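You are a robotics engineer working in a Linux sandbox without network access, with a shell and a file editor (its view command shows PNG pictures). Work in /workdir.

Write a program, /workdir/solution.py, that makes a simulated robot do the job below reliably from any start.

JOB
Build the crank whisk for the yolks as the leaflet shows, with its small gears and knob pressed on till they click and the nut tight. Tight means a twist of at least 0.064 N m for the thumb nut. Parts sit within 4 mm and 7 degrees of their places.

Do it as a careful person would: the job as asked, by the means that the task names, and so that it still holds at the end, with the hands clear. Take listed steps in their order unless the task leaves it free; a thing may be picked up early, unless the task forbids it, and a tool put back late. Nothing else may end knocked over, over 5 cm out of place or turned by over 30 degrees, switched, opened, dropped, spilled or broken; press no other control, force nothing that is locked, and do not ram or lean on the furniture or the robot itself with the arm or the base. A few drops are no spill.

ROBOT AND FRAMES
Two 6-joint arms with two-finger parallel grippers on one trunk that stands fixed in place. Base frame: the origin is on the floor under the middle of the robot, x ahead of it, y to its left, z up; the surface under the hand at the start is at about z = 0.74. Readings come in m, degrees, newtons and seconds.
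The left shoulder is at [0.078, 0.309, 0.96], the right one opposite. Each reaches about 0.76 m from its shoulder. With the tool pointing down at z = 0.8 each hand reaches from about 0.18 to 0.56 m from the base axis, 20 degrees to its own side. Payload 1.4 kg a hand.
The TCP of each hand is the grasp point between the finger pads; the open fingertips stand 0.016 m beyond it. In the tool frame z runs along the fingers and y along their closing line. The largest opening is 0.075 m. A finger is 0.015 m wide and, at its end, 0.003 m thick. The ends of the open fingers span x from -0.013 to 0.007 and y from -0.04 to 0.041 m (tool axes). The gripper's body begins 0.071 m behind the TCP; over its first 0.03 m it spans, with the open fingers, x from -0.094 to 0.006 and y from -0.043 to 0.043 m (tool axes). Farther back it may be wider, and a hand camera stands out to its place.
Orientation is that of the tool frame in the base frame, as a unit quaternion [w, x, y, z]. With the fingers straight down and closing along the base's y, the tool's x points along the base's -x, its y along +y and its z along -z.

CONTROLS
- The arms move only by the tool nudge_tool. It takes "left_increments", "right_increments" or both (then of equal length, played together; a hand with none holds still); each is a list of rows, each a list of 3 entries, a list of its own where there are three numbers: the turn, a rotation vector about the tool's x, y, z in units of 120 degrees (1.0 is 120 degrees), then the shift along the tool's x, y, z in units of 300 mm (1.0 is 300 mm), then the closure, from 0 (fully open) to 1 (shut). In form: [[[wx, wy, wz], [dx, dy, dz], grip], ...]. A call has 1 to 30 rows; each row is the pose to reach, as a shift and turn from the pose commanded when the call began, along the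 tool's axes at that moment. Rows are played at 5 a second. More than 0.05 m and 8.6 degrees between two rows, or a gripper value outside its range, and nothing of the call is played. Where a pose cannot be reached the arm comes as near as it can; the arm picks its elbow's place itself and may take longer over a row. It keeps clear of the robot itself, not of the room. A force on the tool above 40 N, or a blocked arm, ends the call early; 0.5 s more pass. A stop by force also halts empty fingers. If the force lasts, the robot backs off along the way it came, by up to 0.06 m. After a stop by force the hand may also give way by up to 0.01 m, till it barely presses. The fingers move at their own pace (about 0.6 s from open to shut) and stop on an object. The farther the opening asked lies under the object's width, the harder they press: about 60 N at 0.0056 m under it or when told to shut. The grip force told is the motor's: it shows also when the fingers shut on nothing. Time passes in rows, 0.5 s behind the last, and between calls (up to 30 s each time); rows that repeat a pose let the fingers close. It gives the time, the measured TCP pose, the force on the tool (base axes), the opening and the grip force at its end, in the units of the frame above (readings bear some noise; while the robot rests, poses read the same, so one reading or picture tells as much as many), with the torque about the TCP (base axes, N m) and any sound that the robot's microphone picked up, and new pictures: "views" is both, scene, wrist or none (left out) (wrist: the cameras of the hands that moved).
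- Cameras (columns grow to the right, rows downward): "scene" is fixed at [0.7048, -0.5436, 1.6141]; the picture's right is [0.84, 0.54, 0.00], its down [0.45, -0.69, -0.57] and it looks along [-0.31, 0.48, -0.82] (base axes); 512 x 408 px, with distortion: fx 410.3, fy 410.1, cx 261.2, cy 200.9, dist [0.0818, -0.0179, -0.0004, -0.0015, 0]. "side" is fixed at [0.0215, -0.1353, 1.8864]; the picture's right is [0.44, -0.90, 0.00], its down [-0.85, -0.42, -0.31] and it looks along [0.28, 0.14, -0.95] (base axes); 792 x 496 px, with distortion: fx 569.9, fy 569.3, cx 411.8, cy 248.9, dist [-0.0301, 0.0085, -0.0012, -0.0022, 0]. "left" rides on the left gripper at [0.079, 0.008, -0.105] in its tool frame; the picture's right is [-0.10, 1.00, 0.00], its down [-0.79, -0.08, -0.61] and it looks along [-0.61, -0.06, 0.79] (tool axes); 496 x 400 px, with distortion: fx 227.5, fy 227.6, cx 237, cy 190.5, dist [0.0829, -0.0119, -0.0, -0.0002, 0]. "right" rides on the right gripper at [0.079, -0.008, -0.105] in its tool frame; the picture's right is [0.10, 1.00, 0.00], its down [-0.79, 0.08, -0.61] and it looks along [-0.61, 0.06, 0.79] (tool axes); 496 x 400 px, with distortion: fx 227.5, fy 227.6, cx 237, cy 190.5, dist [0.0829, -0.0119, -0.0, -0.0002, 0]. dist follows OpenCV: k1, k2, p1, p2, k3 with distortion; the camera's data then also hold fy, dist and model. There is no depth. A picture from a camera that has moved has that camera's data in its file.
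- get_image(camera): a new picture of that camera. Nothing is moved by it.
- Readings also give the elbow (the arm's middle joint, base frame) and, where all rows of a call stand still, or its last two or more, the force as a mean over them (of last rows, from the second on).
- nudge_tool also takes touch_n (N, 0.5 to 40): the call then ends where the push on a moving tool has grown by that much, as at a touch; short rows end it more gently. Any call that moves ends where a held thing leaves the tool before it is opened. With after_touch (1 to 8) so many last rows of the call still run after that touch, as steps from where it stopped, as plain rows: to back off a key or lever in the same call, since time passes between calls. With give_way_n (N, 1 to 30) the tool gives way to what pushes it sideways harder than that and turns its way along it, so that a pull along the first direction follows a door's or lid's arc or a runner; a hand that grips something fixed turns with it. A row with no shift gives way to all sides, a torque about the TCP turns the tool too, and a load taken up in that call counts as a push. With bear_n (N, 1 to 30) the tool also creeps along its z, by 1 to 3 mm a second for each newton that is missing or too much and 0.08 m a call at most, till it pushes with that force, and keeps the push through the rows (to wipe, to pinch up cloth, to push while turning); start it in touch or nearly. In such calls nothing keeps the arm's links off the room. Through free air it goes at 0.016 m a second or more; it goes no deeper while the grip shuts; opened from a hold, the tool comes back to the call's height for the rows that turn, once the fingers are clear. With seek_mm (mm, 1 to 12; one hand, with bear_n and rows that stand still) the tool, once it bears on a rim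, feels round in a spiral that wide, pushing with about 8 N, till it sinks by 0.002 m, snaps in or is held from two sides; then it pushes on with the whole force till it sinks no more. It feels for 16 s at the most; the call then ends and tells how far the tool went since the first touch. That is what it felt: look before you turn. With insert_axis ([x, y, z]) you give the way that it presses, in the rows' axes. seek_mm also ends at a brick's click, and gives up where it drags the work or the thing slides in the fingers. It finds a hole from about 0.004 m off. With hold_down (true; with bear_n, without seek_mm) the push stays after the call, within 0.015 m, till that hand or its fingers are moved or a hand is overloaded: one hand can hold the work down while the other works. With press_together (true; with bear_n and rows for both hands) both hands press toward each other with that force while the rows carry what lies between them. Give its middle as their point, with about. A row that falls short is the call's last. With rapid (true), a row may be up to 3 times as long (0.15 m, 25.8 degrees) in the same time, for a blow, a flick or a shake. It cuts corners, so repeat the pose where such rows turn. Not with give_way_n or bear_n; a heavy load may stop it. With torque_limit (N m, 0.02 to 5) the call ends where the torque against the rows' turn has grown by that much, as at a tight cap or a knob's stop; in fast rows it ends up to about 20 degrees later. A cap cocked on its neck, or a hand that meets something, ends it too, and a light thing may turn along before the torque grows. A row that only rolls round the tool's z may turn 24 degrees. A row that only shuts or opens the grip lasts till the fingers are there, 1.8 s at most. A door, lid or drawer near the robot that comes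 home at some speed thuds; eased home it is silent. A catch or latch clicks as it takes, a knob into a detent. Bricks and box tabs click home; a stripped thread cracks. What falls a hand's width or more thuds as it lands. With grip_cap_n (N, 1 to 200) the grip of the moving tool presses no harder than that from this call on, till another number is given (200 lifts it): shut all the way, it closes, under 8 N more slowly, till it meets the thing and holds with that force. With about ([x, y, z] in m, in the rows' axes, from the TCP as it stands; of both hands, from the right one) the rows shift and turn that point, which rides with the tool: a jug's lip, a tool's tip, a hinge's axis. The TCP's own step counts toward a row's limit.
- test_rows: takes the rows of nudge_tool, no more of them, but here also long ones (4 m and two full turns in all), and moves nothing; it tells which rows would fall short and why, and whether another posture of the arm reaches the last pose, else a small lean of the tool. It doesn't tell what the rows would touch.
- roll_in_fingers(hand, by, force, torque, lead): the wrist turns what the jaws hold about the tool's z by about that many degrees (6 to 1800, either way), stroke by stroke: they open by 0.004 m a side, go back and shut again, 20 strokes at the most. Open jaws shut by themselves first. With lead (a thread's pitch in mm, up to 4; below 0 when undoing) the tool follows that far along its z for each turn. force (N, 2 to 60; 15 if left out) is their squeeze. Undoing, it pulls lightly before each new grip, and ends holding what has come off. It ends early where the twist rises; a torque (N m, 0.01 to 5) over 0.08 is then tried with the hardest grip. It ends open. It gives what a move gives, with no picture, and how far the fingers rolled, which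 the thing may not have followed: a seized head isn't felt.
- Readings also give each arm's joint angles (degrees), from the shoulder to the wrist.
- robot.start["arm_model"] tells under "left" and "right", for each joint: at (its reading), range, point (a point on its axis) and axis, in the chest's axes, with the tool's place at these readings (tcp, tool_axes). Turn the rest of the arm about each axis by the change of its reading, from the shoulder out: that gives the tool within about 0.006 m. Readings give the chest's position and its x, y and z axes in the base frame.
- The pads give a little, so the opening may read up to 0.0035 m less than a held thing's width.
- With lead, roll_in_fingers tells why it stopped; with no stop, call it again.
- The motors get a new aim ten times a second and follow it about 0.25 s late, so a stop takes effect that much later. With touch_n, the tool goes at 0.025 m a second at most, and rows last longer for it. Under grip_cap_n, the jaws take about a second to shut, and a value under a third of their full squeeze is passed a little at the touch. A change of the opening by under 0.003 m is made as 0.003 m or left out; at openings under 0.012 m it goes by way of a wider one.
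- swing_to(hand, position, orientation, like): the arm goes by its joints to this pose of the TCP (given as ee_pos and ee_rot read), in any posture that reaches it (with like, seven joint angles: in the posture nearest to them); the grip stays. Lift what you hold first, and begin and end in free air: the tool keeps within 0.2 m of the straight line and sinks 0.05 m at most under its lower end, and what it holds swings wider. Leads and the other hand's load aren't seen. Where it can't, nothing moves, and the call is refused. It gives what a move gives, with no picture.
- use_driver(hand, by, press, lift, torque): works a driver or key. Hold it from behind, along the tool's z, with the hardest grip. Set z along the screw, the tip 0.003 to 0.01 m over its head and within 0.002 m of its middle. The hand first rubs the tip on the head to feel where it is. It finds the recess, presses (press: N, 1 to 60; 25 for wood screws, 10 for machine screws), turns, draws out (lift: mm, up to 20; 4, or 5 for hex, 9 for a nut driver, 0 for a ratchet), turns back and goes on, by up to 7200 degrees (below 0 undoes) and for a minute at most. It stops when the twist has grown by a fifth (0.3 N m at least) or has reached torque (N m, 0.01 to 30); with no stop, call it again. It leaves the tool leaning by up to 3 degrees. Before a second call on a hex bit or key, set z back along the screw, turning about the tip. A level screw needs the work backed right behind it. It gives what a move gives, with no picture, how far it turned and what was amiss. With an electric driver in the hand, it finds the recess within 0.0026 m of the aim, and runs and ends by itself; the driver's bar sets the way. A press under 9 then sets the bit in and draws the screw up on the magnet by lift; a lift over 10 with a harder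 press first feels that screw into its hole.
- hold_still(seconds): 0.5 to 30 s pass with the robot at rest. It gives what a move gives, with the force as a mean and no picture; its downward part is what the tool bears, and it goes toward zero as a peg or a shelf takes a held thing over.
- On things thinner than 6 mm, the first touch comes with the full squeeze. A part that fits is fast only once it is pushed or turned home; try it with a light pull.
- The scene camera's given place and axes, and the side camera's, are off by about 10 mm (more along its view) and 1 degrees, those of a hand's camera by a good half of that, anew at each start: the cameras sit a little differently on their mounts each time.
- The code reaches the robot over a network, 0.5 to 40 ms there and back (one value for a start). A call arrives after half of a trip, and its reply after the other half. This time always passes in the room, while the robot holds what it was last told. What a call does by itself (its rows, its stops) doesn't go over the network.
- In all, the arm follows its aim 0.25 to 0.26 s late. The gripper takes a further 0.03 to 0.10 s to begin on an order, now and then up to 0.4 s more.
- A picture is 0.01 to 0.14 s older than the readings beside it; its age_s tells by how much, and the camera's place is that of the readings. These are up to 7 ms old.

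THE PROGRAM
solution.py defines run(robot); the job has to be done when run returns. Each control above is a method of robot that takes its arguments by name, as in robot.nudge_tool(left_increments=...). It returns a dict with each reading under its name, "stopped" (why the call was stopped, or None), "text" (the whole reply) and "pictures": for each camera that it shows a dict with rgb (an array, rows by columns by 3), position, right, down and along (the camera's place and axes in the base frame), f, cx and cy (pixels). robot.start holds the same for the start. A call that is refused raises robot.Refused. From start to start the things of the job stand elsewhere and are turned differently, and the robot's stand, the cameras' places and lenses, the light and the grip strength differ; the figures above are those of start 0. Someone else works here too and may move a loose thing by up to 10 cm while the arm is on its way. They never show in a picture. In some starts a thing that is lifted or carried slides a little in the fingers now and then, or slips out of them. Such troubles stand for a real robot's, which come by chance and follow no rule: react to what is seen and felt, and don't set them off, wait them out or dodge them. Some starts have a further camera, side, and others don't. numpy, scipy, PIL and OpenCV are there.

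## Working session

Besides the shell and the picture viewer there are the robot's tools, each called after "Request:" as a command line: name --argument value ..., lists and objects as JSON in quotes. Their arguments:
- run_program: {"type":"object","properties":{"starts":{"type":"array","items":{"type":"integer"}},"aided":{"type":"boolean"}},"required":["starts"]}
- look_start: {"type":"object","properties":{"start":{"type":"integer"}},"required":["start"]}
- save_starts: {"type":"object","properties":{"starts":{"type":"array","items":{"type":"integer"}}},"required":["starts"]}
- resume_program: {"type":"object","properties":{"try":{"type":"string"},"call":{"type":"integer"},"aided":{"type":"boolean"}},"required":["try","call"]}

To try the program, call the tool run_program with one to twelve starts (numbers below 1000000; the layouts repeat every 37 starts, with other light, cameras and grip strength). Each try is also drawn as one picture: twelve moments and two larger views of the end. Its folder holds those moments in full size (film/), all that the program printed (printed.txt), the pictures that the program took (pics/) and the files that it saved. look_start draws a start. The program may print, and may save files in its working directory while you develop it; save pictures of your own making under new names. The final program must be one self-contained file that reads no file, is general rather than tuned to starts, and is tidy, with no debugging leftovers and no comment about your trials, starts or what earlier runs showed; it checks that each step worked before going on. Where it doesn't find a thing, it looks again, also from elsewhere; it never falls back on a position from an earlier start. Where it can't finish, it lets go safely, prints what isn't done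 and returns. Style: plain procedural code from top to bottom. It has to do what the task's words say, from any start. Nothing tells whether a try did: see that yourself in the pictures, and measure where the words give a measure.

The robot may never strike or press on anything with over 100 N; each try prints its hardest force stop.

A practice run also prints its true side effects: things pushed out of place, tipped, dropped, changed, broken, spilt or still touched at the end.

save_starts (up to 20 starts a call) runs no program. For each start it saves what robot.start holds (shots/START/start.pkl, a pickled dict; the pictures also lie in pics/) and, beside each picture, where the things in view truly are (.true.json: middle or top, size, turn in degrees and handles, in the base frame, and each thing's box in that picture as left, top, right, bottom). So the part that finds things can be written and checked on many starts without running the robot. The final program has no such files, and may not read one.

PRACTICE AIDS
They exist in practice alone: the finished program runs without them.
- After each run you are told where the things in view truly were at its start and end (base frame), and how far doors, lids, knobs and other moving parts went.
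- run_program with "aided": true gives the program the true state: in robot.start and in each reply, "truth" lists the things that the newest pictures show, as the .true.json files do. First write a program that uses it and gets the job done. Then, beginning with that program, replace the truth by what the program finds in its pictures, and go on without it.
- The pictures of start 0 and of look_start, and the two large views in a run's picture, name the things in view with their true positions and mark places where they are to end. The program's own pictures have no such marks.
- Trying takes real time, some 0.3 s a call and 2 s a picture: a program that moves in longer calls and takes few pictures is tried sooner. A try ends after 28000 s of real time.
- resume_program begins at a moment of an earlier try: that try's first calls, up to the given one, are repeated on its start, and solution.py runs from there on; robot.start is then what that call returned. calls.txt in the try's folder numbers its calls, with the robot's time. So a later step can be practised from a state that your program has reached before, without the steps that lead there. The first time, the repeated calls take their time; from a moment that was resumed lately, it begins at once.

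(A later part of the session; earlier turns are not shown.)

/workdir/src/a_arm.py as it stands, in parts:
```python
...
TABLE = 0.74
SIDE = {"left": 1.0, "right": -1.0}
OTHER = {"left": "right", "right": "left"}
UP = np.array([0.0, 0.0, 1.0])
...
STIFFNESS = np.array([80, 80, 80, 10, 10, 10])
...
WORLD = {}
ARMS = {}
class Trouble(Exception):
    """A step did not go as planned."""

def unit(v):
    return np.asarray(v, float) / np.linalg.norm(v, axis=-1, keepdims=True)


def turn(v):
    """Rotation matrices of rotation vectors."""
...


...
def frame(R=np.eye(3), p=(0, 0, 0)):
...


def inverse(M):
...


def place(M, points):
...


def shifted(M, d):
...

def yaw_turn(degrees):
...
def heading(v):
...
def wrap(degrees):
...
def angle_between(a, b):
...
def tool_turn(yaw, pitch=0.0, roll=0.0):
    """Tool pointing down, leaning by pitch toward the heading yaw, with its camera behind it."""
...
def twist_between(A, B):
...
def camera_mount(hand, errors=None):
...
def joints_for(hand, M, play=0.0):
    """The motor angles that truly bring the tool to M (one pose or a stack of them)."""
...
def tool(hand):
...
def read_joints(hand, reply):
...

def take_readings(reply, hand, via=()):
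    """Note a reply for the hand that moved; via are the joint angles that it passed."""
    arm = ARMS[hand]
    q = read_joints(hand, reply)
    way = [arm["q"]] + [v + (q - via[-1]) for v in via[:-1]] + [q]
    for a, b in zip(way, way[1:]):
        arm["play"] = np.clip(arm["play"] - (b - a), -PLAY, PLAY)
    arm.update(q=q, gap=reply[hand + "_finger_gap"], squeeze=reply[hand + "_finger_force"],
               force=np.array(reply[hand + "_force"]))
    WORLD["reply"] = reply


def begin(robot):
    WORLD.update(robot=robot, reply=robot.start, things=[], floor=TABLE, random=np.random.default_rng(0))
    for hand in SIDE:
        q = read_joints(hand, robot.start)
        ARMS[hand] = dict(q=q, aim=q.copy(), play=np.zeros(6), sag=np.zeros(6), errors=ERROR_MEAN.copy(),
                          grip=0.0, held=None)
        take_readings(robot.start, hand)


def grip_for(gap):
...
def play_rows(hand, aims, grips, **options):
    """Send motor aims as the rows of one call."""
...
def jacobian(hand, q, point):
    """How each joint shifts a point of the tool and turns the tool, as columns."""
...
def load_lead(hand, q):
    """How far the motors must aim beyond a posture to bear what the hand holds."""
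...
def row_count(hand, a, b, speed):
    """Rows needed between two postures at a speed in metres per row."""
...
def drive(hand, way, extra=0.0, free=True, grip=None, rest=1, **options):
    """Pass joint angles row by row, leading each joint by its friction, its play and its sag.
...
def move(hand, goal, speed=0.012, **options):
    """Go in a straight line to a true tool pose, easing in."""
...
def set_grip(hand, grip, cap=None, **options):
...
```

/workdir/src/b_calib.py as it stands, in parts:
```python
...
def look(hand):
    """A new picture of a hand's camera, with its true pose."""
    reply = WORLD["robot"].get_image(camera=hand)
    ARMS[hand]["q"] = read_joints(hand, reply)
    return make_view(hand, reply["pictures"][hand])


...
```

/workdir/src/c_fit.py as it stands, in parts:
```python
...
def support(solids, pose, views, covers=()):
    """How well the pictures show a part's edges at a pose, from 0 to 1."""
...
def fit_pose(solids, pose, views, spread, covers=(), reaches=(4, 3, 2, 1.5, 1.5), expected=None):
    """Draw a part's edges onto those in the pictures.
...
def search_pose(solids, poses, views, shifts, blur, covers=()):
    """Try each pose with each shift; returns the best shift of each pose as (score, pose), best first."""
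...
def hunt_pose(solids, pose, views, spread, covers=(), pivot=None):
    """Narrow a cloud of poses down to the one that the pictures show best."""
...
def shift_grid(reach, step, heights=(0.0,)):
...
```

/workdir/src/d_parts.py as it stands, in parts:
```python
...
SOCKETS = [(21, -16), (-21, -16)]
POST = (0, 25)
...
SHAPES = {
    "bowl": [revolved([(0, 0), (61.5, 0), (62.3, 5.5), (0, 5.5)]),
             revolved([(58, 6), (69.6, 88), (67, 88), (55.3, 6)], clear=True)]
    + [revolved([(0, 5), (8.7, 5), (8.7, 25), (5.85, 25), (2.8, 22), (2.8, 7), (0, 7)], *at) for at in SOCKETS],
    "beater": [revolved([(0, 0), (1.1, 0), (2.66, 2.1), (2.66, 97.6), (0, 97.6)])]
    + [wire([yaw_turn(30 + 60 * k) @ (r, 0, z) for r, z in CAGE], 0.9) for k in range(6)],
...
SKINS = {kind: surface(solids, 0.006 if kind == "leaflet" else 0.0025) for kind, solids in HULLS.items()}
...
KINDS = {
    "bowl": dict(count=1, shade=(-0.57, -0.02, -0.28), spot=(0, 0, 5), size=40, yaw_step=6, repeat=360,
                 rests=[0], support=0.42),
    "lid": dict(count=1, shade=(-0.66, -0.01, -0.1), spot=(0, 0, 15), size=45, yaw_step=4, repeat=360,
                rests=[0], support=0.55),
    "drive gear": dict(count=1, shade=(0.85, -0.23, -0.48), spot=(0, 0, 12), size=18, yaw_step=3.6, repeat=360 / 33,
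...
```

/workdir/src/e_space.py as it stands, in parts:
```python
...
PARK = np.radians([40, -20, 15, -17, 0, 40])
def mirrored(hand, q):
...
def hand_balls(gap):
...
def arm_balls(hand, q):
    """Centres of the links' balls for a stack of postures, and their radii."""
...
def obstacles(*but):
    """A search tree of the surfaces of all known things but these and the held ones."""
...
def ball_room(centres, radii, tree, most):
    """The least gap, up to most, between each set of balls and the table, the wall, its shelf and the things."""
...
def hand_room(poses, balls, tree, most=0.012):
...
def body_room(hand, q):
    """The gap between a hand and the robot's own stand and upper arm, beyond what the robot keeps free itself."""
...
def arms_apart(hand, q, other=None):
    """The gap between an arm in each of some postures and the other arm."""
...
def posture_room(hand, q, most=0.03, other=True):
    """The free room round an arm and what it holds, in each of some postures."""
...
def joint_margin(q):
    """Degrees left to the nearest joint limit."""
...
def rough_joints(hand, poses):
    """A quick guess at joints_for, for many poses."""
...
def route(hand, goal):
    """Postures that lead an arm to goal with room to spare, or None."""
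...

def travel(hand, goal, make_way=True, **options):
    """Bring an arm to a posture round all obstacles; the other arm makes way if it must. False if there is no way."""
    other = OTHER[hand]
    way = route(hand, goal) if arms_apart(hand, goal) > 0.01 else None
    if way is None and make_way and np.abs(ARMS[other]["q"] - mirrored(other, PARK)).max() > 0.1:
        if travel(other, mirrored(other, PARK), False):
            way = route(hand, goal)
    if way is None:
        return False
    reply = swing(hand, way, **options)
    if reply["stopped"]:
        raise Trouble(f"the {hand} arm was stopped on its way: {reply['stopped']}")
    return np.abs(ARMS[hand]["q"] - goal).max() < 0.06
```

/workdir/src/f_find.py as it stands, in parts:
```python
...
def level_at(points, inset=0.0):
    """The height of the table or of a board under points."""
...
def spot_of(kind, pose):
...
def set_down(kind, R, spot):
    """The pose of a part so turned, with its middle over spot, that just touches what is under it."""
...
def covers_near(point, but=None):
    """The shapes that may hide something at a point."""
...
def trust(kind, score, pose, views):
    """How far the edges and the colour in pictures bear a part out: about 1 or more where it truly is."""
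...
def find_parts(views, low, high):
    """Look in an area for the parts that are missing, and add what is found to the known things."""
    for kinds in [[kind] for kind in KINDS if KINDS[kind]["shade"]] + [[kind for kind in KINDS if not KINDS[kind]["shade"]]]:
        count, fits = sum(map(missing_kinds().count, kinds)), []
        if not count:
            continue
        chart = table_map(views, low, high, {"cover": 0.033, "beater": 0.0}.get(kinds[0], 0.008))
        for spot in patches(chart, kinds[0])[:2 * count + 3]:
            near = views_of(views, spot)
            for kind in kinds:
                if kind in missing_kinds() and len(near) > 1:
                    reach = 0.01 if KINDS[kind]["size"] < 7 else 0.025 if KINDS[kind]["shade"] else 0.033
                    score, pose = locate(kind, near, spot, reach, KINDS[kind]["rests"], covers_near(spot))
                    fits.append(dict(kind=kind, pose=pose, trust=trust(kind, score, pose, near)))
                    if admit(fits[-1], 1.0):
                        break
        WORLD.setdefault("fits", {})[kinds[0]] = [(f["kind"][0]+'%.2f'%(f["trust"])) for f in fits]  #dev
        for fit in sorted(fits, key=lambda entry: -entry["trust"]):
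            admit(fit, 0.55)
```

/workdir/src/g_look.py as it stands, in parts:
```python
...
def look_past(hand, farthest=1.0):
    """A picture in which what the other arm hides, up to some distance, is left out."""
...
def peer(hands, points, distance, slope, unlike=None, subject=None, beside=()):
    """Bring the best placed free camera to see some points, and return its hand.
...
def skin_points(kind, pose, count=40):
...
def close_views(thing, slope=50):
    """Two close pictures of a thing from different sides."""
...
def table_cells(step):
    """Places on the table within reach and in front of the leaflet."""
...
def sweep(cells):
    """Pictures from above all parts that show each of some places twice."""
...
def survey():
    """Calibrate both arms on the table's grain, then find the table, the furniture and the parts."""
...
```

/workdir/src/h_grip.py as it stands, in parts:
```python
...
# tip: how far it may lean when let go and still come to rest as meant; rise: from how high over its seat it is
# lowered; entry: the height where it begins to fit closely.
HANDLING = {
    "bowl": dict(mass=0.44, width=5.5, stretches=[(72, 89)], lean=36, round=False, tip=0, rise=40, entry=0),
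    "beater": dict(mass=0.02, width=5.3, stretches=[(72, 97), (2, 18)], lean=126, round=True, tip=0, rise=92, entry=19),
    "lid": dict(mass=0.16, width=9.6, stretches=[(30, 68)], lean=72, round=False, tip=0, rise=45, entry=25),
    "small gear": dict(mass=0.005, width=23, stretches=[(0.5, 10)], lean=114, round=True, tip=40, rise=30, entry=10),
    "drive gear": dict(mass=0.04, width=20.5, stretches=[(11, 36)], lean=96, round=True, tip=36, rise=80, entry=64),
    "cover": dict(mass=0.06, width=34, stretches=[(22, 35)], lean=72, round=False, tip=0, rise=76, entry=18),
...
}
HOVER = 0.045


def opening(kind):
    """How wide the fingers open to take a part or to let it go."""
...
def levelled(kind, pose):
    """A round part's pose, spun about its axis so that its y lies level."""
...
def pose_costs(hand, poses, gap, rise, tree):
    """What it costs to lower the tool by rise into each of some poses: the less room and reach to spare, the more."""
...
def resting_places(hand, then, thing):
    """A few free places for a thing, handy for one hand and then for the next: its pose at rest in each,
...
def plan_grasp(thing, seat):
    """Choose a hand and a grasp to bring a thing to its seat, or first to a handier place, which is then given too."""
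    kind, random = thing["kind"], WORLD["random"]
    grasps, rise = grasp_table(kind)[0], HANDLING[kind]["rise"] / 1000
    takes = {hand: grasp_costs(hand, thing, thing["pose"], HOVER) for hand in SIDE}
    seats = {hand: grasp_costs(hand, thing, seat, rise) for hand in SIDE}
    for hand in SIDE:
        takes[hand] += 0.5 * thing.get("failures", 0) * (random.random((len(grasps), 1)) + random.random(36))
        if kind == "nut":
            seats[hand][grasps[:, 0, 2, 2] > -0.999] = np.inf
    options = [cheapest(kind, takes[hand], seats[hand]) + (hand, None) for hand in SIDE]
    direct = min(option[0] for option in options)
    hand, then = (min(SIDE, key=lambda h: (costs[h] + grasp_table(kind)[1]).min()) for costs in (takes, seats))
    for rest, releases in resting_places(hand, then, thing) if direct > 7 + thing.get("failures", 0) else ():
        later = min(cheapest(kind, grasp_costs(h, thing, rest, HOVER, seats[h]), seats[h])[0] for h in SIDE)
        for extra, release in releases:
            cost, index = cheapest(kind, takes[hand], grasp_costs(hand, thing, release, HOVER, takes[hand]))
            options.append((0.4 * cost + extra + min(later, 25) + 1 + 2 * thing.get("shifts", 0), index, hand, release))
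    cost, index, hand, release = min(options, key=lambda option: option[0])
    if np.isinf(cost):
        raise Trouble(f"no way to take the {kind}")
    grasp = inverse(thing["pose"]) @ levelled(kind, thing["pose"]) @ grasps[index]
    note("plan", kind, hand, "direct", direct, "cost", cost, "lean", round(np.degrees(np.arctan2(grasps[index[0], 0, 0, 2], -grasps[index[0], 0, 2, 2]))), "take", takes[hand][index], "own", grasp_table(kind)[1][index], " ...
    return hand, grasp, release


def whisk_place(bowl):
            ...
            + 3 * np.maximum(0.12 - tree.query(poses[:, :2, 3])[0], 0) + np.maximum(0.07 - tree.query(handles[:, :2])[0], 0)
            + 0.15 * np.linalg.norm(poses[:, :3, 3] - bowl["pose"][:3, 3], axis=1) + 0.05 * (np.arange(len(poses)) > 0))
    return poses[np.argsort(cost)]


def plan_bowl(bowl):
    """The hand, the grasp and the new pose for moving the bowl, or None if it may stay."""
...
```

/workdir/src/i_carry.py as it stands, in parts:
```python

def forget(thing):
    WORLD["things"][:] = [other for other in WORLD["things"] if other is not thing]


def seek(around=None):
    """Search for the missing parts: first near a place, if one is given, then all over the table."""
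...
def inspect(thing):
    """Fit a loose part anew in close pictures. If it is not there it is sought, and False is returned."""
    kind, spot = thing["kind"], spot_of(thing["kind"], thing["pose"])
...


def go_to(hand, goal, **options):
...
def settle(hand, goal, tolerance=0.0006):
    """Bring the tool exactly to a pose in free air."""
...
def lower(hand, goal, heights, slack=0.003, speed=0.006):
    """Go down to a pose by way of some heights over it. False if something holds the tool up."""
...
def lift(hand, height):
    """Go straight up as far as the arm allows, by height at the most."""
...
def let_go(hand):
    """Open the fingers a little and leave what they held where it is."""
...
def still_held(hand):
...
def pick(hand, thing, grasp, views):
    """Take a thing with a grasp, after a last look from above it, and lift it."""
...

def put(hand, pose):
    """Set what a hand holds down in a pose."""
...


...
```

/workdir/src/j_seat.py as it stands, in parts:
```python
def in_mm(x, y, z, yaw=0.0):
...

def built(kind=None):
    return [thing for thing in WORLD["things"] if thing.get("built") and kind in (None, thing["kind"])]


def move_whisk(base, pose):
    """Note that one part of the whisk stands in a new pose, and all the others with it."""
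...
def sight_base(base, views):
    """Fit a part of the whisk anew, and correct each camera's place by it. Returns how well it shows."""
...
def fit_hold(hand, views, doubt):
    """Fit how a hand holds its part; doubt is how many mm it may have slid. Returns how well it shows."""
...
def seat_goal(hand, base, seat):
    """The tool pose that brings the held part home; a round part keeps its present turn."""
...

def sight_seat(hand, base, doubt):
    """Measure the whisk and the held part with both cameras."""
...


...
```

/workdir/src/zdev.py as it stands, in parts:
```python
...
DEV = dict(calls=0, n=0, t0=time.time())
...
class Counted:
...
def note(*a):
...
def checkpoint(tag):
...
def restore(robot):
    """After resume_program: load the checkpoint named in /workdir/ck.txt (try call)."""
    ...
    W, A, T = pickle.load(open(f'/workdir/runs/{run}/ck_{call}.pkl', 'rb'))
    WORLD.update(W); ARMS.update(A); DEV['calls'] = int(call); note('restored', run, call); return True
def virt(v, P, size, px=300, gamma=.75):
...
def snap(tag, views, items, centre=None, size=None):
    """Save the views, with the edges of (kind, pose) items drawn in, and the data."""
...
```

```bash
cd /workdir
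python3 - <<'E'
s=open('/workdir/src/a_arm.py').read()
s=s.replace('''               force=np.array(reply[hand + "_force"]))
    WORLD["reply"] = reply
''','''               twist=reply[hand + "_wrist_torque"][2])
    WORLD["reply"] = reply
    listen(reply)
''')
s=s.replace('''def take_readings(''','''def listen(reply):
    if "snap" in reply["text"] or "click" in reply["text"]:
        WORLD["clicked"] = True


def take_readings(''')
s=s.replace('things=[], floor=TABLE,','things=[], doubted=[], floor=TABLE,')
open('/workdir/src/a_arm.py','w').write(s)

s=open('/workdir/src/b_calib.py').read()
s=s.replace('''    ARMS[hand]["q"] = read_joints(hand, reply)
''','''    ARMS[hand]["q"] = read_joints(hand, reply)
    listen(reply)
''')
open('/workdir/src/b_calib.py','w').write(s)

s=open('/workdir/src/e_space.py').read()
s=s.replace('''def travel(hand, goal, make_way=True, **options):''','''def park(hand):
    """Bring an arm up and aside. False if it is there already or finds no way."""
    goal = mirrored(hand, PARK)
    return np.abs(ARMS[hand]["q"] - goal).max() > 0.1 and travel(hand, goal, False)


def travel(hand, goal, make_way=True, **options):''')
s=s.replace('''    other = OTHER[hand]
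    way = route(hand, goal) if arms_apart(hand, goal) > 0.01 else None
    if way is None and make_way and np.abs(ARMS[other]["q"] - mirrored(other, PARK)).max() > 0.1:
        if travel(other, mirrored(other, PARK), False):
            way = route(hand, goal)
''','''    way = route(hand, goal) if arms_apart(hand, goal) > (0.05 if make_way else 0.01) else None
    if way is None and make_way:
        park(OTHER[hand])
        way = route(hand, goal)
''')
open('/workdir/src/e_space.py','w').write(s)

s=open('/workdir/src/f_find.py').read()
s=s.replace('''                    fits.append(dict(kind=kind, pose=pose, trust=trust(kind, score, pose, near)))
''','''                    doubts = sum(k == kind and np.linalg.norm(at - spot_of(kind, pose)) < 0.02 for k, at in WORLD["doubted"])
                    fits.append(dict(kind=kind, pose=pose, trust=trust(kind, score, pose, near) * 0.8 ** doubts))
''')
open('/workdir/src/f_find.py','w').write(s)

s=open('/workdir/src/h_grip.py').read()
s=s.replace("+ 0.05 * (np.arange(len(poses)) > 0))","+ 0.2 * (np.arange(len(poses)) > 0))")
s=s.replace('''    for hand in SIDE:
        takes[hand] += 0.5 * thing.get("failures", 0) *''','''    failures = WORLD["failures"]
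    for hand in SIDE:
        takes[hand] += 0.5 * min(failures, 4) *''').replace('direct > 7 + thing.get("failures", 0)','direct > 7 + failures')
open('/workdir/src/h_grip.py','w').write(s)

s=open('/workdir/src/i_carry.py').read()
s=s.replace('''    """Fit a loose part anew in close pictures. If it is not there it is sought, and False is returned."""''','''    """Fit a loose part anew in close pictures, and return these. If it is not there, it is sought instead."""''')
s=s.replace('''        forget(thing)
        seek(spot)
''','''        WORLD["doubted"].append((kind, spot))
        forget(thing)
        seek(spot)
''')
a=s.index('def put(')
s=s[:a]+'''def carry_goal(hand, pose, rise):
    """The cost and the pose of the best way for the tool to lower what it holds into a pose."""
    arm = ARMS[hand]
    kind, hold, spins = arm["held"]["kind"], arm["hold"], np.zeros(1)
    if HANDLING[kind]["round"]:
        hold, spins = hold @ frame(yaw_turn(heading(hold[1, :2]) - 90)), np.arange(0, 360, 10)
    goals = levelled(kind, pose) @ frame(turn(np.radians(spins)[:, None] * UP)) @ inverse(hold)
    costs = pose_costs(hand, goals, opening(kind), rise, obstacles()) + 4 * goals[:, 2, 1] ** 2
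    costs = np.where(np.isfinite(costs), costs, 100 + goals[:, 2, 2] - np.minimum(joint_margin(rough_joints(hand, goals)), 10))
    return costs.min(), goals[costs.argmin()]


def put(hand, pose):
    """Set what a hand holds down in a pose."""
    thing, goal = ARMS[hand]["held"], carry_goal(hand, pose, HOVER)[1]
    go_to(hand, shifted(goal, UP * HOVER))
    if lower(hand, goal, (0.02, 0.006)):
        lower(hand, goal, (-0.001,), speed=0.003)
    note("put", thing["kind"], 1000 * (tool(hand) - goal)[:3, 3], "gap", 1000 * ARMS[hand]["gap"])  #dev
    let_go(hand)
    if 1 < angle_between(pose[:3, 2], UP) < 45:
        thing["pose"] = set_down(thing["kind"], np.eye(3), spot_of(thing["kind"], thing["pose"]))
    lift(hand, HOVER + 0.02)


def put_aside(hand):
    """Set what a hand holds down in any free place."""
    thing, options = ARMS[hand]["held"], []
    thing["pose"] = tool(hand) @ ARMS[hand]["hold"]
    for rest, releases in resting_places(hand, hand, thing):
        as_held = set_down(thing["kind"], thing["pose"][:3, :3], spot_of(thing["kind"], rest))
        options += [(extra + carry_goal(hand, pose, HOVER)[0], pose) for extra, pose in releases + [(20, as_held)]]
    if not options:
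        raise Trouble(f"there is no free place for the {thing['kind']}")
    put(hand, min(options, key=lambda option: option[0])[1])


def loose(kind):
    """The best known loose part of a kind; it is sought if there is none."""
    for _ in range(2):
        things = [thing for thing in WORLD["things"] if thing["kind"] == kind and "level" not in thing]
        if things:
            return max(things, key=lambda thing: thing["trust"] + thing.get("shifts", 0))
        seek()
    raise Trouble(f"no {kind} is to be seen")


def fetch(kind, seat):
    """Take a part so that it can be brought to its seat, by way of handier places if need be. Returns the hand."""
    for _ in range(6):
        thing = loose(kind)
        views = inspect(thing)
        if views:
            hand, grasp, release = plan_grasp(thing, seat)
            pick(hand, thing, grasp, views)
            if release is None:
                return hand
            put(hand, release)
            thing["shifts"] = thing.get("shifts", 0) + 1
    raise Trouble(f"the {kind} cannot be taken the right way round")
'''
open('/workdir/src/i_carry.py','w').write(s)

s=open('/workdir/src/j_seat.py').read()
s=s.replace('''if thing.get("built") and kind''','''if "level" in thing and kind''')
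s=s.replace('''def built(kind=None):
''','''def built(kind=None):
    """The parts that are in their seats; these alone have a level, the height at which they belong."""
''')
a=s.index('def sight_seat(')
s=s[:a]+'''def seat_error(thing, base, seat):
    """How far a part is from its seat: aside and above in mm, tilted and turned in degrees."""
    M = inverse(base["pose"] @ seat) @ thing["pose"]
    turned = 0.0 if HANDLING[thing["kind"]]["round"] else heading(M[:2, 0])
    return np.array([1000 * np.linalg.norm(M[:2, 3]), 1000 * M[2, 3], angle_between(M[:3, 2], UP), turned])


def sight_seat(hand, base, doubt):
    """Measure the whisk and the held part with both cameras. Returns how well each shows."""
    arm, watcher = ARMS[hand], OTHER[hand]
    thing = arm["held"]
    thing["pose"] = tool(hand) @ arm["hold"]
    distance = np.linalg.norm((tool(hand) - tool(watcher) @ camera_mount(watcher))[:3, 3])
    views = [look_past(hand), look_past(watcher, distance + 0.012)]
    scores = sight_base(base, views), fit_hold(hand, views, doubt)
    snap("seat " + thing["kind"], views, [(thing["kind"], thing["pose"]), (base["kind"], base["pose"])], thing["pose"][:3, 3] + UP * 0.005, 0.16 if thing["kind"] in ("lid", "cover") else 0.09)  #dev
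    return scores


def find_whisk():
    """Search the table for the whisk where it no longer shows in its place."""
    main = (built("lid") or built("bowl"))[0]
    kind, spot = main["kind"], spot_of(main["kind"], main["pose"])
    cells = table_cells(0.03)
    views = sweep(cells[np.linalg.norm((cells - spot)[:, :2], axis=1) < 0.18] * (1, 1, 0) + spot * UP)
    views = sorted(views, key=lambda view: np.linalg.norm(view["camera"][:3, 3] - spot))
    poses = [shifted(frame(yaw_turn(yaw), main["pose"][:3, 3]), d) for d in shift_grid(0.1, 0.04)
             for yaw in heading(main["pose"][:2, 0]) + np.arange(-40, 41, 10)]
    ranked = search_pose(SHAPES[kind], poses, views[:4], shift_grid(0.03, 0.004), 2.0)
    poses = [hunt_pose(SHAPES[kind], pose, views, [3, 3, 0.5, 0.3, 0.3, 8]) for _, pose in ranked[:5]] + [main["pose"]]
    move_whisk(main, max(poses, key=lambda pose: support(SHAPES[kind], pose, views)))
    note("find whisk", 1000 * (spot_of(kind, main["pose"]) - spot))  #dev
    sight_base(main, close_views(main))


def watch(hand, goal, seat_pose):
    """Bring the other hand's camera to see the held part enter its seat, from the side."""
    arm = ARMS[hand]
    thing, spec = arm["held"], HANDLING[arm["held"]["kind"]]
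    near = shifted(goal, UP * (spec["entry"] + 4) / 1000)
    points = skin_points(thing["kind"], near @ arm["hold"], 80)
    points = np.r_[points[np.argsort(points[:, 2])[:50]], [seat_pose[:3, 3] + UP * spec["entry"] / 1000] * 15]
    beside = [joints_for(hand, pose) for pose in (near, goal, shifted(goal, UP * (spec["rise"] / 1000 + 0.02)))]
    distance = 0.14 + 0.45 * np.ptp(SKINS[thing["kind"]], axis=0).max()
    peer([OTHER[hand]], points, distance, 30, near @ camera_mount(hand), thing, beside)


def line_up(hand, base, seat):
    """Carry the held part to just over its seat, with the other hand's camera watching."""
    arm = ARMS[hand]
    kind = arm["held"]["kind"]
    rise, entry = HANDLING[kind]["rise"] / 1000, HANDLING[kind]["entry"] / 1000 + 0.004
    goal = carry_goal(hand, base["pose"] @ seat, rise)[1]
    go_to(hand, shifted(goal, UP * rise))
    watch(hand, goal, base["pose"] @ seat)
    hold = arm["hold"]
    base_shown, part_shown = sight_seat(hand, base, 2.5)
    if part_shown < 0.7:
        arm["hold"] = hold
        base_shown, part_shown = sight_seat(hand, base, 6)
    if part_shown < 0.5:
        raise Trouble(f"the {kind} does not sit right in the fingers")
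    if base_shown < 0.4:
        raise Lost("the whisk is not where it was")
    goal = seat_goal(hand, base, seat)
    postures = joints_for(hand, np.array([goal, shifted(goal, UP * entry)]))
    if joint_margin(postures).min() < 0.5 or hand_room(goal[None], hand_balls(arm["gap"]), obstacles())[0] < -0.0025:
        raise Trouble(f"the {kind} cannot be brought home as it is held")
    if arms_apart(hand, postures).min() < 0.005:
        watch(hand, goal, base["pose"] @ seat)
    settle(hand, shifted(goal, UP * rise), 0.0015)
    if not lower(hand, goal, np.arange(entry, rise, 0.025)[::-1], 0.006):
        raise Trouble(f"something is in the way of the {kind}")


def aim(hand, base, seat):
    """Hold the part exactly over its seat, by sight."""
    arm = ARMS[hand]
    entry = UP * (HANDLING[arm["held"]["kind"]]["entry"] + 4) / 1000
    for _ in range(3):
        goal = shifted(seat_goal(hand, base, seat), entry)
        settle(hand, goal, 0.001)
        meant = goal @ arm["hold"], base["pose"]
        sight_seat(hand, base, 1)
        change = twist_between(meant[0], goal @ arm["hold"]) - twist_between(meant[1], base["pose"])
        note("  change", change * np.r_[[1000] * 3, [57.3] * 3])  #dev
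        if np.linalg.norm(change[:2]) < 0.001 and np.linalg.norm(change[3:5]) < 0.02:
            break
    settle(hand, shifted(seat_goal(hand, base, seat), entry))
'''
open('/workdir/src/j_seat.py','w').write(s)
s=open('/workdir/src/a_arm.py').read()
s=s.replace('''def unit(v):''','''class Lost(Trouble):
    """The whisk does not show in its place."""


def unit(v):''')
open('/workdir/src/a_arm.py','w').write(s)
E
cat > src/k_fit.py <<'E'


def push_lead(hand, q, point, force):
    """How far the motors must aim beyond a posture to push down at a point with some force."""
    return -force * jacobian(hand, q, point)[2] / STIFFNESS


def press(hand, poses, point, force):
    """Pass some tool poses while the push at a point of the tool goes over to a new force."""
    arm = ARMS[hand]
    postures = joints_for(hand, np.array(poses))
    aims = np.array([q + arm["sag"] + load_lead(hand, q) + push_lead(hand, q, place(pose, point), force)
                     for q, pose in zip(postures, poses)])
    ramp = np.linspace(arm["aim"], aims[0], max(3, row_count(hand, arm["aim"], aims[0], 0.012)) + 1)[1:]
    return play_rows(hand, np.r_[ramp, aims], [arm["grip"]] * (len(ramp) + len(aims)))


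def insert(hand, base, seat):
    """Lower the held part into its seat, rocking it where it sticks. Returns how far over the seat it stays."""
    arm, goal = ARMS[hand], seat_goal(hand, base, seat)
    spec, foot = HANDLING[arm["held"]["kind"]], arm["hold"][:3, 3]
    height = target = spec["entry"] / 1000 + 0.004
    rest, rocked = spec["rest"] / 1000, 0
    trace = []  #dev
    while height > rest + 0.002 and rocked < 4:
        if target > max(height - 0.008, rest - 0.005):
            target -= 0.004
            reply = move(hand, shifted(goal, UP * target), 0.002, free=False)
        else:
            rocked += 1
            ring = [shifted(goal, yaw_turn(angle) @ (0.0015 + 0.001 * rocked, 0, height)) for angle in range(0, 720, 60)]
            reply = press(hand, ring + [shifted(goal, UP * height)] * 2, foot, 2 + rocked)
            target = min(target, tool(hand)[2, 3] - goal[2, 3] - 0.002)
        if reply["stopped"]:
            raise Trouble(f"the {hand} hand was stopped: {reply['stopped']}")
        height = tool(hand)[2, 3] - goal[2, 3]
        trace.append((round(1000 * target), round(1000 * height, 1)) if not rocked else (-99, round(1000 * height, 1)))  #dev
    home = shifted(goal, UP * max(min(height, rest + 0.01), rest))
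    press(hand, [home], foot, 3)
    press(hand, [shifted(goal, UP * (tool(hand) - goal)[2, 3])], foot, 0.5)
    sight_seat(hand, base, 1)
    note("insert", *trace[-7:], "error", seat_error(arm["held"], base, seat))  #dev
    return seat_error(arm["held"], base, seat)[1] - spec["rest"]


def click_home(hand, point):
    """Push down ever harder at a point of the tool, till a click is heard."""
    here = tool(hand)
    for force in (8, 13, 17, 21, 25, 29, 33):
        if WORLD["clicked"] or press(hand, [here] * 2, point, force)["stopped"]:
            break
        note("  press", force, 1000 * (tool(hand) - here)[:3, 3])  #dev
        if np.linalg.norm((tool(hand) - here)[:2, 3]) > 0.012:
            break
    press(hand, [here], point, 0)


def tamp(thing):
    """Press a part home from above, with the tips of shut fingers."""
    top = place(thing["pose"], UP * SKINS[thing["kind"]][:, 2].max())
    tip, options = np.array([0.0005, 0, 0.016]), []
    turns = np.array([tool_turn(yaw, lean) for lean in (0, 10, 20) for yaw in range(0, 360, 15)])
    goals = frame(turns, top - turns @ tip)
    for hand in SIDE:
        costs = pose_costs(hand, goals, 0.0, 0.03, obstacles(thing)) + 40 * (1 + turns[:, 2, 2])
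        options.append((costs.min(), hand, costs.argmin()))
    cost, hand, best = min(options)
    if np.isfinite(cost):
        set_grip(hand, 1.0)
        go_to(hand, shifted(goals[best], UP * 0.03))
        settle(hand, shifted(goals[best], UP * 0.005))
        lower(hand, goals[best], (0, -0.003), speed=0.002)
        click_home(hand, tip)
        lift(hand, 0.04)


def spun(pose, axis, degrees, drop=0.0):
    """A pose turned clockwise about an upright axis, and lowered."""
    R = yaw_turn(-degrees)
    return frame(R, axis - R @ axis - UP * drop) @ pose


def free_arc(hand, pose, axis):
    """How many degrees back and on the tool can turn about an upright axis."""
    ends = []
    for way in (-1, 1):
        poses = np.array([spun(pose, axis, way * angle, drop) for angle in range(5, 200, 5) for drop in (0, 0.007)])
        q = joints_for(hand, poses)
        free = (joint_margin(q) > 3) & (body_room(hand, q) > 0) & (ball_room(*arm_balls(hand, q), obstacles(), 0.01) > 0.005)
        ends.append(way * 5 * (np.cumprod(free).sum() // 2))
    return ends


def twist_felt(hand):
    """The torque against a clockwise turn, as a mean over some readings."""
    twists = []
    for _ in range(4):
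        take_readings(WORLD["robot"].hold_still(seconds=0.5), hand)
        twists.append(ARMS[hand]["twist"])
    note("  twists", twists)  #dev
    return np.mean(twists)


def screw_down(hand):
    """Turn the held nut stroke by stroke, pushing down to keep the whisk still, till it is tight."""
    arm = ARMS[hand]
    park(OTHER[hand])
    start, foot = tool(hand), arm["hold"][:3, 3]
    axis = place(start, foot) * (1, 1, 0)
    first, last = free_arc(hand, start, axis)
    if last - first < 40:
        raise Trouble("there is no room to turn the nut")
    angle, turned, tight = 0.0, 0.0, False
    while not tight and turned < 3600:
        pose = spun(start, axis, angle, min(turned, 2160) / 360000)
        press(hand, [pose], foot, NUT_PUSH)
        step = 6.0 if turned < 1500 else 3.0
        while angle < last - 1 and not tight:
            turns = np.arange(1, 21) * step if arm["twist"] < 0.09 else np.array([1.5, 3])
            turns = np.minimum(turns[turns < last - angle + step], last - angle)
            poses = np.array([spun(start, axis, angle + t, min(turned + t, 2160) / 360000) for t in turns])
            way = joints_for(hand, poses)
            extra = np.array([push_lead(hand, q, place(M, foot), NUT_PUSH) for q, M in zip(way, poses)])
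            reply = drive(hand, way, extra, free=False, torque_limit=0.1)
            reached = angle + turns[-1]
            if reply["stopped"]:
                reached = angle + wrap(heading(spun(start, axis, angle)[:2, 1]) - heading(tool(hand)[:2, 1]) - 60) + 60
                press(hand, [spun(start, axis, reached + 1, min(turned, 2160) / 360000)], foot, NUT_PUSH)
            note("  turn", round(turned), round(angle), round(reached), arm["twist"], round(1000 * (tool(hand) - start)[2, 3], 1), reply["stopped"], nut_truth())  #dev
            angle, turned = reached, turned + reached - angle
            tight = arm["twist"] > 0.1 and twist_felt(hand) > NUT_TWIST
        pose = spun(start, axis, angle - tight, min(turned, 2160) / 360000)
        press(hand, [pose], foot, 0)
        if not tight:
            set_grip(hand, grip_for(opening("nut")))
            back = [spun(start, axis, a, min(turned, 2160) / 360000) for a in np.r_[angle:first:-6, first]]
            drive(hand, joints_for(hand, np.array(back)), free=False)
            settle(hand, back[-1], 0.0008)
            set_grip(hand, 1.0)
            angle = first
            if not still_held(hand):
                raise Trouble("the nut is no longer on its stud")
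    return tight
E
cat > src/m_job.py <<'E'


# The leaflet's steps: each part, the part that bears it, and its seat on that one.
STEPS = [("beater", "bowl", in_mm(*at, 7)) for at in SOCKETS] + [("lid", "bowl", in_mm(0, 0, 78))] \
    + [("small gear", "lid", in_mm(*at, 15.5)) for at in SOCKETS] \
    + [("drive gear", "lid", in_mm(*POST, 15)), ("cover", "lid", in_mm(0, 0, 15)),
       ("crank", "lid", in_mm(*POST, 51.5, -63)), ("nut", "lid", in_mm(*POST, 67.5)),
       ("knob", "crank", in_mm(58.1, 0, 3.3))]
CLICKING = ("small gear", "knob")


def stand_bowl():
    """Find the bowl, and move it if it is not in a good place for the work."""
    for moves in range(6):
        bowl = loose("bowl")
        views = inspect(bowl)
        if views:
            plan = plan_bowl(bowl) if bowl.get("shifts", 0) < 1 and WORLD["failures"] < 4 else None
            if plan is None:
                bowl["level"] = level_at(bowl["pose"][None, :3, 3])[0]
                return
            hand, grasp, pose = plan
            pick(hand, bowl, grasp, views)
            put(hand, pose)
            bowl["shifts"] = 1
    raise Trouble("the bowl is not to be seen")


def seen_seated(thing, base, seat):
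    """Whether close pictures show a part in its seat; it is looked at from new sides while they don't."""
    kind, solids = thing["kind"], SHAPES[thing["kind"]]
    for _ in range(3):
        views = close_views(thing, 35)
        sight_base(base, views)
        covers = covers_near(thing["pose"][:3, 3], thing)
        pose = hunt_pose(solids, thing["pose"], views, [1, 1, 1.5, 2, 2, 3], covers)
        pose = fit_pose(solids, pose, views, [2, 2, 2, 2, 2, 5], covers, (3, 2, 1.5))
        shown = support(solids, pose, views, covers) / KINDS[kind]["support"]
        error = seat_error(dict(thing, pose=pose), base, seat)
        note("check", kind, shown, error)  #dev
        snap("check " + kind, views, [(kind, pose), (base["kind"], base["pose"])])  #dev
        if shown > 0.5:
            thing["pose"] = pose
            if (np.abs(error) < (3.5, 3, 7, 6)).all():
                return True
    return False


def fit_part(kind, bearer, seat):
    """One step of the leaflet."""
    base = built(bearer)[0]
    held = [hand for hand in SIDE if ARMS[hand]["held"] is not None]
    hand = held[0] if held else fetch(kind, base["pose"] @ seat)
    thing = ARMS[hand]["held"]
    line_up(hand, base, seat)
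    checkpoint("over " + kind)  #dev
    WORLD["clicked"] = False
    for _ in range(3):
        aim(hand, base, seat)
        if insert(hand, base, seat) < 3:
            break
    else:
        raise Trouble(f"the {kind} does not go into its seat")
    if kind in CLICKING:
        click_home(hand, ARMS[hand]["hold"][:3, 3])
    done = screw_down(hand) if kind == "nut" else True
    let_go(hand)
    thing["level"] = base["level"] + seat[2, 3]
    lift(hand, 0.04)
    seated = seen_seated(thing, base, seat)
    for _ in range(2):
        if kind in CLICKING and not WORLD["clicked"]:
            tamp(thing)
            seated = seen_seated(thing, base, seat)
    if not seated or not done or (kind in CLICKING and not WORLD["clicked"]):
        WORLD["undone"].append(f"the {kind} may not be home")


def recover(trouble):
    """Get the hands free and clear after a step has gone wrong, and look for what was lost."""
    lost = []
    for hand, arm in ARMS.items():
        play_rows(hand, [arm["aim"]], [arm["grip"]])
        thing = arm["held"]
        if thing is not None and not still_held(hand):
            lost.append(spot_of(thing["kind"], tool(hand) @ arm["hold"]))
            let_go(hand)
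            forget(thing)
        if posture_room(hand, arm["q"][None], other=False)[0] < 0.02:
            lift(hand, 0.05)
    if isinstance(trouble, Lost):
        find_whisk()
        return
    for hand, arm in ARMS.items():
        if arm["held"] is not None:
            put_aside(hand)
    for spot in lost:
        seek(spot)


def attempt(step, *arguments):
    """Do a step, recovering and trying again where it goes wrong. False if it cannot be done."""
    trouble = None
    for WORLD["failures"] in range(8):
        try:
            if trouble is not None:
                recover(trouble)
            step(*arguments)
            return True
        except (Trouble, WORLD["robot"].Refused) as error:
            trouble = error
            note("TROUBLE", error, [l.split(", in ")[-1] for l in traceback.format_exc().split("\n") if "File" in l])  #dev
    WORLD["undone"].append(str(trouble))
    return False


def finish():
    """Leave both hands empty and clear of the work."""
    for hand in SIDE:
        try:
            if ARMS[hand]["held"] is not None:
                put_aside(hand)
            if not park(hand):
                lift(hand, 0.06)
        except (Trouble, WORLD["robot"].Refused) as error:
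            WORLD["undone"].append(str(error))


def run(robot):
    robot = Counted(robot)  #dev
    begin(robot)
    WORLD["undone"] = []
    if not restore(robot):  #dev
      survey(); seek(); checkpoint("survey")  #dev
    if built() or attempt(stand_bowl):
        for step in STEPS[len(built()) - 1:]:
            checkpoint("before " + step[0])  #dev
            if not attempt(fit_part, *step):
                break
    finish()
    left = [step[0] for step in STEPS[max(len(built()) - 1, 0):]]
    for line in WORLD["undone"] + ["not fitted: " + ", ".join(left)] * bool(left):
        print("Not done:", line)
    judge()  #dev
E
python3 - <<'E'
s=open('/workdir/src/h_grip.py').read()
import re
for k,r in dict(bowl=0,beater=0,lid=0,cover=0,crank=0,nut=5.5,knob=1,**{'small gear':0.5,'drive gear':0}).items():
    s=re.sub(r'("%s": dict\(.*entry=\d+)\)'%k,r'\1, rest=%g)'%r,s)
s=s.replace("# lowered; entry: the height where it begins to fit closely.","# lowered; entry: the height where it begins to fit closely; rest: the height where it stays till pressed or turned.")
s=s.replace("HOVER = 0.045\n","HOVER = 0.045\nNUT_PUSH = 8.0\nNUT_TWIST = 0.15\n")
open('/workdir/src/h_grip.py','w').write(s)
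s=open('/workdir/src/zdev.py').read()
s=s.replace("WORLD.update(W); ARMS.update(A);","WORLD.update(W); ARMS.update(A); [t.setdefault('level', TABLE) for t in W['things'] if t.get('built')]; [a.setdefault('twist', 0) for a in A.values()];")
s+='''def nut_truth():
    if not DEV.get('nut'): return ''
    return [(t['centre'][2], t['yaw']) for t in WORLD['robot'].get_image(camera='scene').get('truth', []) if t['name'][:7] in ('thumb n', 'crank a', 'beating', 'gear li')]
def judge():
    """Truth of the finished whisk in the lid's frame."""
    tr = []
    for cam in ('scene', 'left', 'right'):
        for t in WORLD['robot'].get_image(camera=cam).get('truth', []):
            if not any(u['name'] == t['name'] and u['centre'] == t['centre'] for u in tr): tr.append(t)
    B = [t for t in tr if t['name'] == 'beating bowl']
    if not B: return
    M = inverse(frame(yaw_turn(B[0]['yaw']), np.array(B[0]['centre']) - (0, 0, .044)))
    note('JUDGE', *[(t['name'].split()[-1][:5], *(1000 * place(M, t['centre'])).round().astype(int).tolist(), int(wrap(t['yaw'] - B[0]['yaw'])), t['tilt']) for t in tr if 'board' not in t['name'] and 'leaf' not in t['name'] and t is not B[0]])
DEV['nut'] = os.path.exists('/workdir/nut.txt')
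'''
open('/workdir/src/zdev.py','w').write(s)
E
touch nut.txt; echo 020_start1 664 > ck.txt; ./build.sh src/zdev.py
```

```text
2430 solution.py
```

Request:
resume_program --try "020_start1" --call 664 --aided true

```text
start 1: the program ran to its end; ended at 1723 s after 274 calls; force stops 0; side effects: none; picture: runs/024_start1/film.png
truly, at the start (base frame, m): beating bowl middle [0.448, 0.18, 0.784], turned -90.0 degrees; wire beater middle [0.385, 0.33, 0.763], turned -52.0 degrees; wire beater middle [0.498, 0.318, 0.755], turned 114.0 degrees; gear lid middle [0.464, 0.582, 0.789], turned -121.0 degrees; drive gear middle [0.583, -0.228, 0.776], turned -87.0 degrees; gear cover middle [0.328, -0.139, 0.767], turned 59.0 degrees; crank arm middle [0.596, 0.23, 0.75], turned 154.0 degrees; small gear middle [0.419, 0.002, 0.758], turned 6.0 degrees; small gear middle [0.347, 0.231, 0.748], turned 96.0 degrees; thumb nut middle [0.407, 0.073, 0.747], turned -14.0 degrees; crank knob middle [0.557, -0.032, 0.762], turned 161.0 degrees; beater board middle [0.482, 0.467, 0.753], turned -71.0 degrees; gear board middle [0.478, -0.132, 0.745], turned -100.0 degrees
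truly, at the end (base frame, m): beating bowl middle [0.459, 0.193, 0.784], turned 127.0 degrees; wire beater middle [0.485, 0.185, 0.796], turned 107.0 degrees; gear lid middle [0.475, 0.171, 0.857], turned 126.0 degrees; drive gear middle [0.439, 0.177, 0.859], turned -43.0 degrees; gear cover middle [0.461, 0.192, 0.85], turned 126.0 degrees; crank arm middle [0.45, 0.2, 0.878], turned 65.0 degrees; small gear middle [0.461, 0.218, 0.842], turned 16.0 degrees; small gear middle [0.485, 0.185, 0.842], turned 67.0 degrees; thumb nut middle [0.439, 0.178, 0.893], turned 130.0 degrees; crank knob middle [0.464, 0.23, 0.891], turned -172.0 degrees; beater board middle [0.482, 0.467, 0.753], turned -71.0 degrees
```

```bash
cd /workdir; W=400 ./L '024*' | grep -v ' hover \| inspect '
```

```text
== 024_start1
[664 0s] restored 020_start1 664
[664 0s] CHECKPOINT before nut
[668 3s] plan nut left direct 2.999 cost 2.999 lean 0 take 0.783 own 1.142 
[677 3s] gripped nut gap 23.1 55.0 off [-0.1 -0.52 -0.65]
[684 4s] base lid 0.927 [0.75 -0.55 0.04 -0.04 -0.03 -0.12] [[-0.1, 0.3, 0.7], [-0.0, -0.5, -0.1]]
[684 4s] hold nut 0.863 [-0.38 -0.67 2.33 1.45 1.46 -1.9 ]
[687 4s] CHECKPOINT over nut
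[691 4s] base lid 0.919 [-0.02 -0.71 0. -0.01 0.02 -0.07] [[-0.1, 0.1, 0.4], [-0.0, -0.1, 0.0]]
[691 4s] hold nut 0.765 [0.61 0.16 -1.33 0.27 0.59 -0. ]
[691 4s] change [-0.15 0.08 1.31 -0.6 -0.26 0.08]
[700 5s] base lid 0.877 [0.53 0.35 -0.01 0.04 0.03 -0.05] [[-0.4, 0.0, 0.4], [0.3, 0.0, 0.4]]
[700 5s] hold nut 0.699 [0.62 0.13 -1.41 -0.58 0.02 0.02]
[700 5s] insert (12, 14.2) (8, 8.7) (4, 6.3) error [1.54 7.98 0.36 0. ]
[705 5s] turn 0 0 120 0.01 -2.4 None [(0.784, 127.0), (0.857, 127.0), (0.878, 64.0), (0.899, 12.0)]
[707 5s] turn 120 120 195 0.05 -2.4 None [(0.784, 127.0), (0.857, 127.0), (0.878, 64.0), (0.899, -64.0)]
[716 5s] turn 195 -10 110 0.03 -1.8 None [(0.784, 127.0), (0.857, 127.0), (0.878, 65.0), (0.898, 176.0)]
[718 5s] turn 315 110 195 0.0 -2.1 None [(0.784, 127.0), (0.857, 127.0), (0.878, 65.0), (0.898, 90.0)]
[730 5s] turn 400 -10 110 0.05 -1.8 None [(0.784, 127.0), (0.857, 127.0), (0.878, 65.0), (0.898, -29.0)]
[732 5s] turn 520 110 195 0.04 -1.9 None [(0.784, 127.0), (0.857, 127.0), (0.878, 65.0), (0.898, -114.0)]
[741 5s] turn 605 -10 110 0.03 -2.4 None [(0.784, 127.0), (0.857, 127.0), (0.878, 65.0), (0.897, 126.0)]
[743 5s] turn 725 110 195 -0.01 -2.7 None [(0.784, 127.0), (0.857, 127.0), (0.878, 65.0), (0.897, 41.0)]
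[755 5s] turn 810 -10 110 0.01 -4.3 None [(0.784, 127.0), (0.857, 127.0), (0.878, 65.0), (0.897, -79.0)]
[757 5s] turn 930 110 195 0.0 -4.8 None [(0.784, 127.0), (0.857, 127.0), (0.878, 65.0), (0.897, -164.0)]
[766 6s] turn 1015 -10 110 0.02 -4.5 None [(0.784, 127.0), (0.857, 127.0), (0.878, 65.0), (0.896, 76.0)]
[768 6s] turn 1135 110 195 0.03 -4.6 None [(0.784, 127.0), (0.857, 127.0), (0.878, 65.0), (0.896, -8.0)]
[777 6s] turn 1220 -10 110 0.04 -4.3 None [(0.784, 127.0), (0.857, 127.0), (0.878, 65.0), (0.896, -129.0)]
[779 6s] turn 1340 110 195 0.05 -4.5 None [(0.784, 127.0), (0.857, 127.0), (0.878, 65.0), (0.895, 146.0)]
[788 6s] turn 1425 -10 110 0.05 -5.9 None [(0.784, 127.0), (0.857, 127.0), (0.878, 65.0), (0.895, 26.0)]
[790 6s] turn 1545 110 195 0.03 -6.1 None [(0.784, 127.0), (0.857, 127.0), (0.878, 65.0), (0.895, -59.0)]
[801 6s] turn 1630 -10 50 0.01 -5.9 None [(0.784, 127.0), (0.857, 127.0), (0.878, 65.0), (0.895, -118.0)]
[803 6s] turn 1690 50 110 0.05 -5.9 None [(0.784, 127.0), (0.857, 127.0), (0.878, 65.0), (0.895, -179.0)]
[805 6s] turn 1750 110 170 0.02 -6.0 None [(0.784, 127.0), (0.857, 127.0), (0.878, 65.0), (0.894, 122.0)]
[807 6s] turn 1810 170 195 0.04 -6.1 None [(0.784, 127.0), (0.857, 127.0), (0.878, 65.0), (0.894, 97.0)]
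[819 6s] turn 1835 -10 50 0.02 -5.4 None [(0.784, 127.0), (0.857, 127.0), (0.878, 65.0), (0.894, 37.0)]
[821 6s] turn 1895 50 110 0.02 -5.3 None [(0.784, 127.0), (0.857, 127.0), (0.878, 64.0), (0.894, -23.0)]
[823 6s] turn 1955 110 170 0.07 -5.4 None [(0.784, 127.0), (0.857, 127.0), (0.878, 64.0), (0.894, -83.0)]
[825 6s] turn 2015 170 195 0.02 -5.7 None [(0.784, 127.0), (0.857, 127.0), (0.878, 64.0), (0.894, -108.0)]
[837 6s] turn 2040 -10 50 0.03 -7.1 None [(0.784, 127.0), (0.857, 127.0), (0.878, 64.0), (0.894, -169.0)]
[839 6s] turn 2100 50 110 0.1 -6.9 None [(0.784, 127.0), (0.857, 127.0), (0.878, 64.0), (0.893, 133.0)]
[841 6s] turn 2160 110 113 0.2 -6.9 None [(0.784, 127.0), (0.857, 126.0), (0.878, 63.0), (0.893, 130.0)]
[845 6s] twists [0.19, 0.19, 0.17, 0.17]
[852 7s] base lid 0.91 [-0.56 -0.35 -0.03 0. -0.03 -0.77] [[0.0, -0.1, -0.1], [0.3, 0.2, -0.2]]
[852 7s] check nut 1.085 [0.69 0.79 0.15 0. ]
[852 7s] CHECKPOINT before knob
[856 9s] plan knob right direct 6.513 cost 6.513 lean 90 take 1.446 own 4.35 
[869 9s] gripped knob gap 23.3 54.9 off [-0.58 0.56 -0.26]
[875 10s] base crank 0.718 [-0.34 0.68 -0.51 3.06 -0.56 -0.78] [[0.2, -0.1, -0.1], [-0.1, 0.5, 0.1]]
[875 10s] hold knob 1.608 [-1.04 0.06 1.37 0.6 0.57 -0.45]
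[879 10s] CHECKPOINT over knob
[883 10s] base crank 0.841 [1.44 -0.88 -0.05 0.02 -0.01 1.74] [[0.1, -0.2, -0.1], [-0.1, 0.6, -0.4]]
[883 10s] hold knob 1.532 [-0.15 -0.04 -0.1 0. -0.06 0.32]
[883 10s] change [-1.54 0.84 0.19 0.3 -0.04 -1.74]
[888 11s] base crank 0.82 [-0.22 0.08 0.04 -0.04 0.02 -0.15] [[0.0, -0.1, 0.1], [0.1, 0.3, -0.6]]
[888 11s] hold knob 1.574 [0.28 0.06 -0.12 -0. -0.07 -0.49]
[888 11s] change [0.1 -0.02 -0.31 -0.45 -0.09 0.15]
[902 11s] base crank 0.811 [-0.57 -0.28 0.01 0.01 -0.01 1.29] [[0.2, -0.1, 0.1], [-0.2, 0.1, -0.2]]
[902 11s] hold knob 1.491 [0.05 -0.04 0.1 0.01 0.65 0.24]
[902 11s] insert (17, 18.7) (13, 15.5) (9, 11.3) (5, 10.7) (1, 3.7) (-3, 0.9) error [1.69 0.56 0.94 0. ]
[903 11s] press 8 [-0.05 0.28 -3.35]
[904 11s] > nudge stops so far: 1 | stopped in row 6 (right hand): the arm was blocked; the commanded pose is now the measured one
[905 11s] > nudge stops so far: 1
[906 11s] > nudge stops so far: 1
[907 11s] > nudge stops so far: 1
[908 11s] > nudge stops so far: 1
[909 11s] > nudge stops so far: 1
[910 11s] > nudge stops so far: 1
[912 12s] > nudge stops so far: 1
[913 12s] base crank 1.307 [-0.18 1.04 0.02 0. -0. 0.46] [[0.1, 0.6, 0.1], [0.1, 0.1, 0.2]]
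[913 12s] check knob 1.614 [1.7 0.09 2.17 0. ]
[914 12s] > nudge stops so far: 1
[915 12s] > nudge stops so far: 1
[916 12s] > nudge stops so far: 1
[917 12s] > nudge stops so far: 1
[918 12s] > nudge stops so far: 1
[919 12s] > nudge stops so far: 1
[920 12s] > nudge stops so far: 1
[921 12s] > nudge stops so far: 1
[922 12s] > nudge stops so far: 1
[922 12s] press 8 [-1.88 0.11 -2.04]
[923 12s] > nudge stops so far: 1
[923 12s] press 13 [-2.99 0.16 -3.63]
[924 12s] > nudge stops so far: 1
[924 12s] press 17 [-3.28 0.64 -4.99]
[925 12s] > nudge stops so far: 1
[925 12s] press 21 [-3.69 0.67 -5.88]
[926 12s] > nudge stops so far: 1
[926 12s] press 25 [-3.91 0.85 -6.77]
[927 12s] > nudge heard: snap | stops so far: 1
[927 12s] press 29 [-6.02 1.59 -9.71]
[928 12s] > nudge stops so far: 1
[929 12s] > nudge stops so far: 1
[930 12s] > nudge stops so far: 1
[932 12s] > nudge stops so far: 1
[933 13s] base crank 1.278 [0.47 0.36 0. -0.02 0.02 1.06] [[0.3, -0.2, 0.1], [0.1, -0.0, 0.0]]
[933 13s] check knob 1.547 [2.06 -0.66 1.96 0. ]
[934 13s] > nudge stops so far: 1
[935 13s] > nudge stops so far: 1
[938 13s] JUDGE ('beate', -22, -16, 56, -20, 0) ('lid', -27, 0, 117, -1, 0) ('gear', -1, 26, 119, -170, 0) ('cover', -2, -1, 110, -1, 0) ('arm', 11, 3, 138, -62, 2) ('gear', 19, -17, 102, -111, 1) ('gear', -22, -16, 102, -60, 0) ('nut', 0, 25, 153, 3, 0) ('knob', 27, -26, 151, 61, 2)
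```

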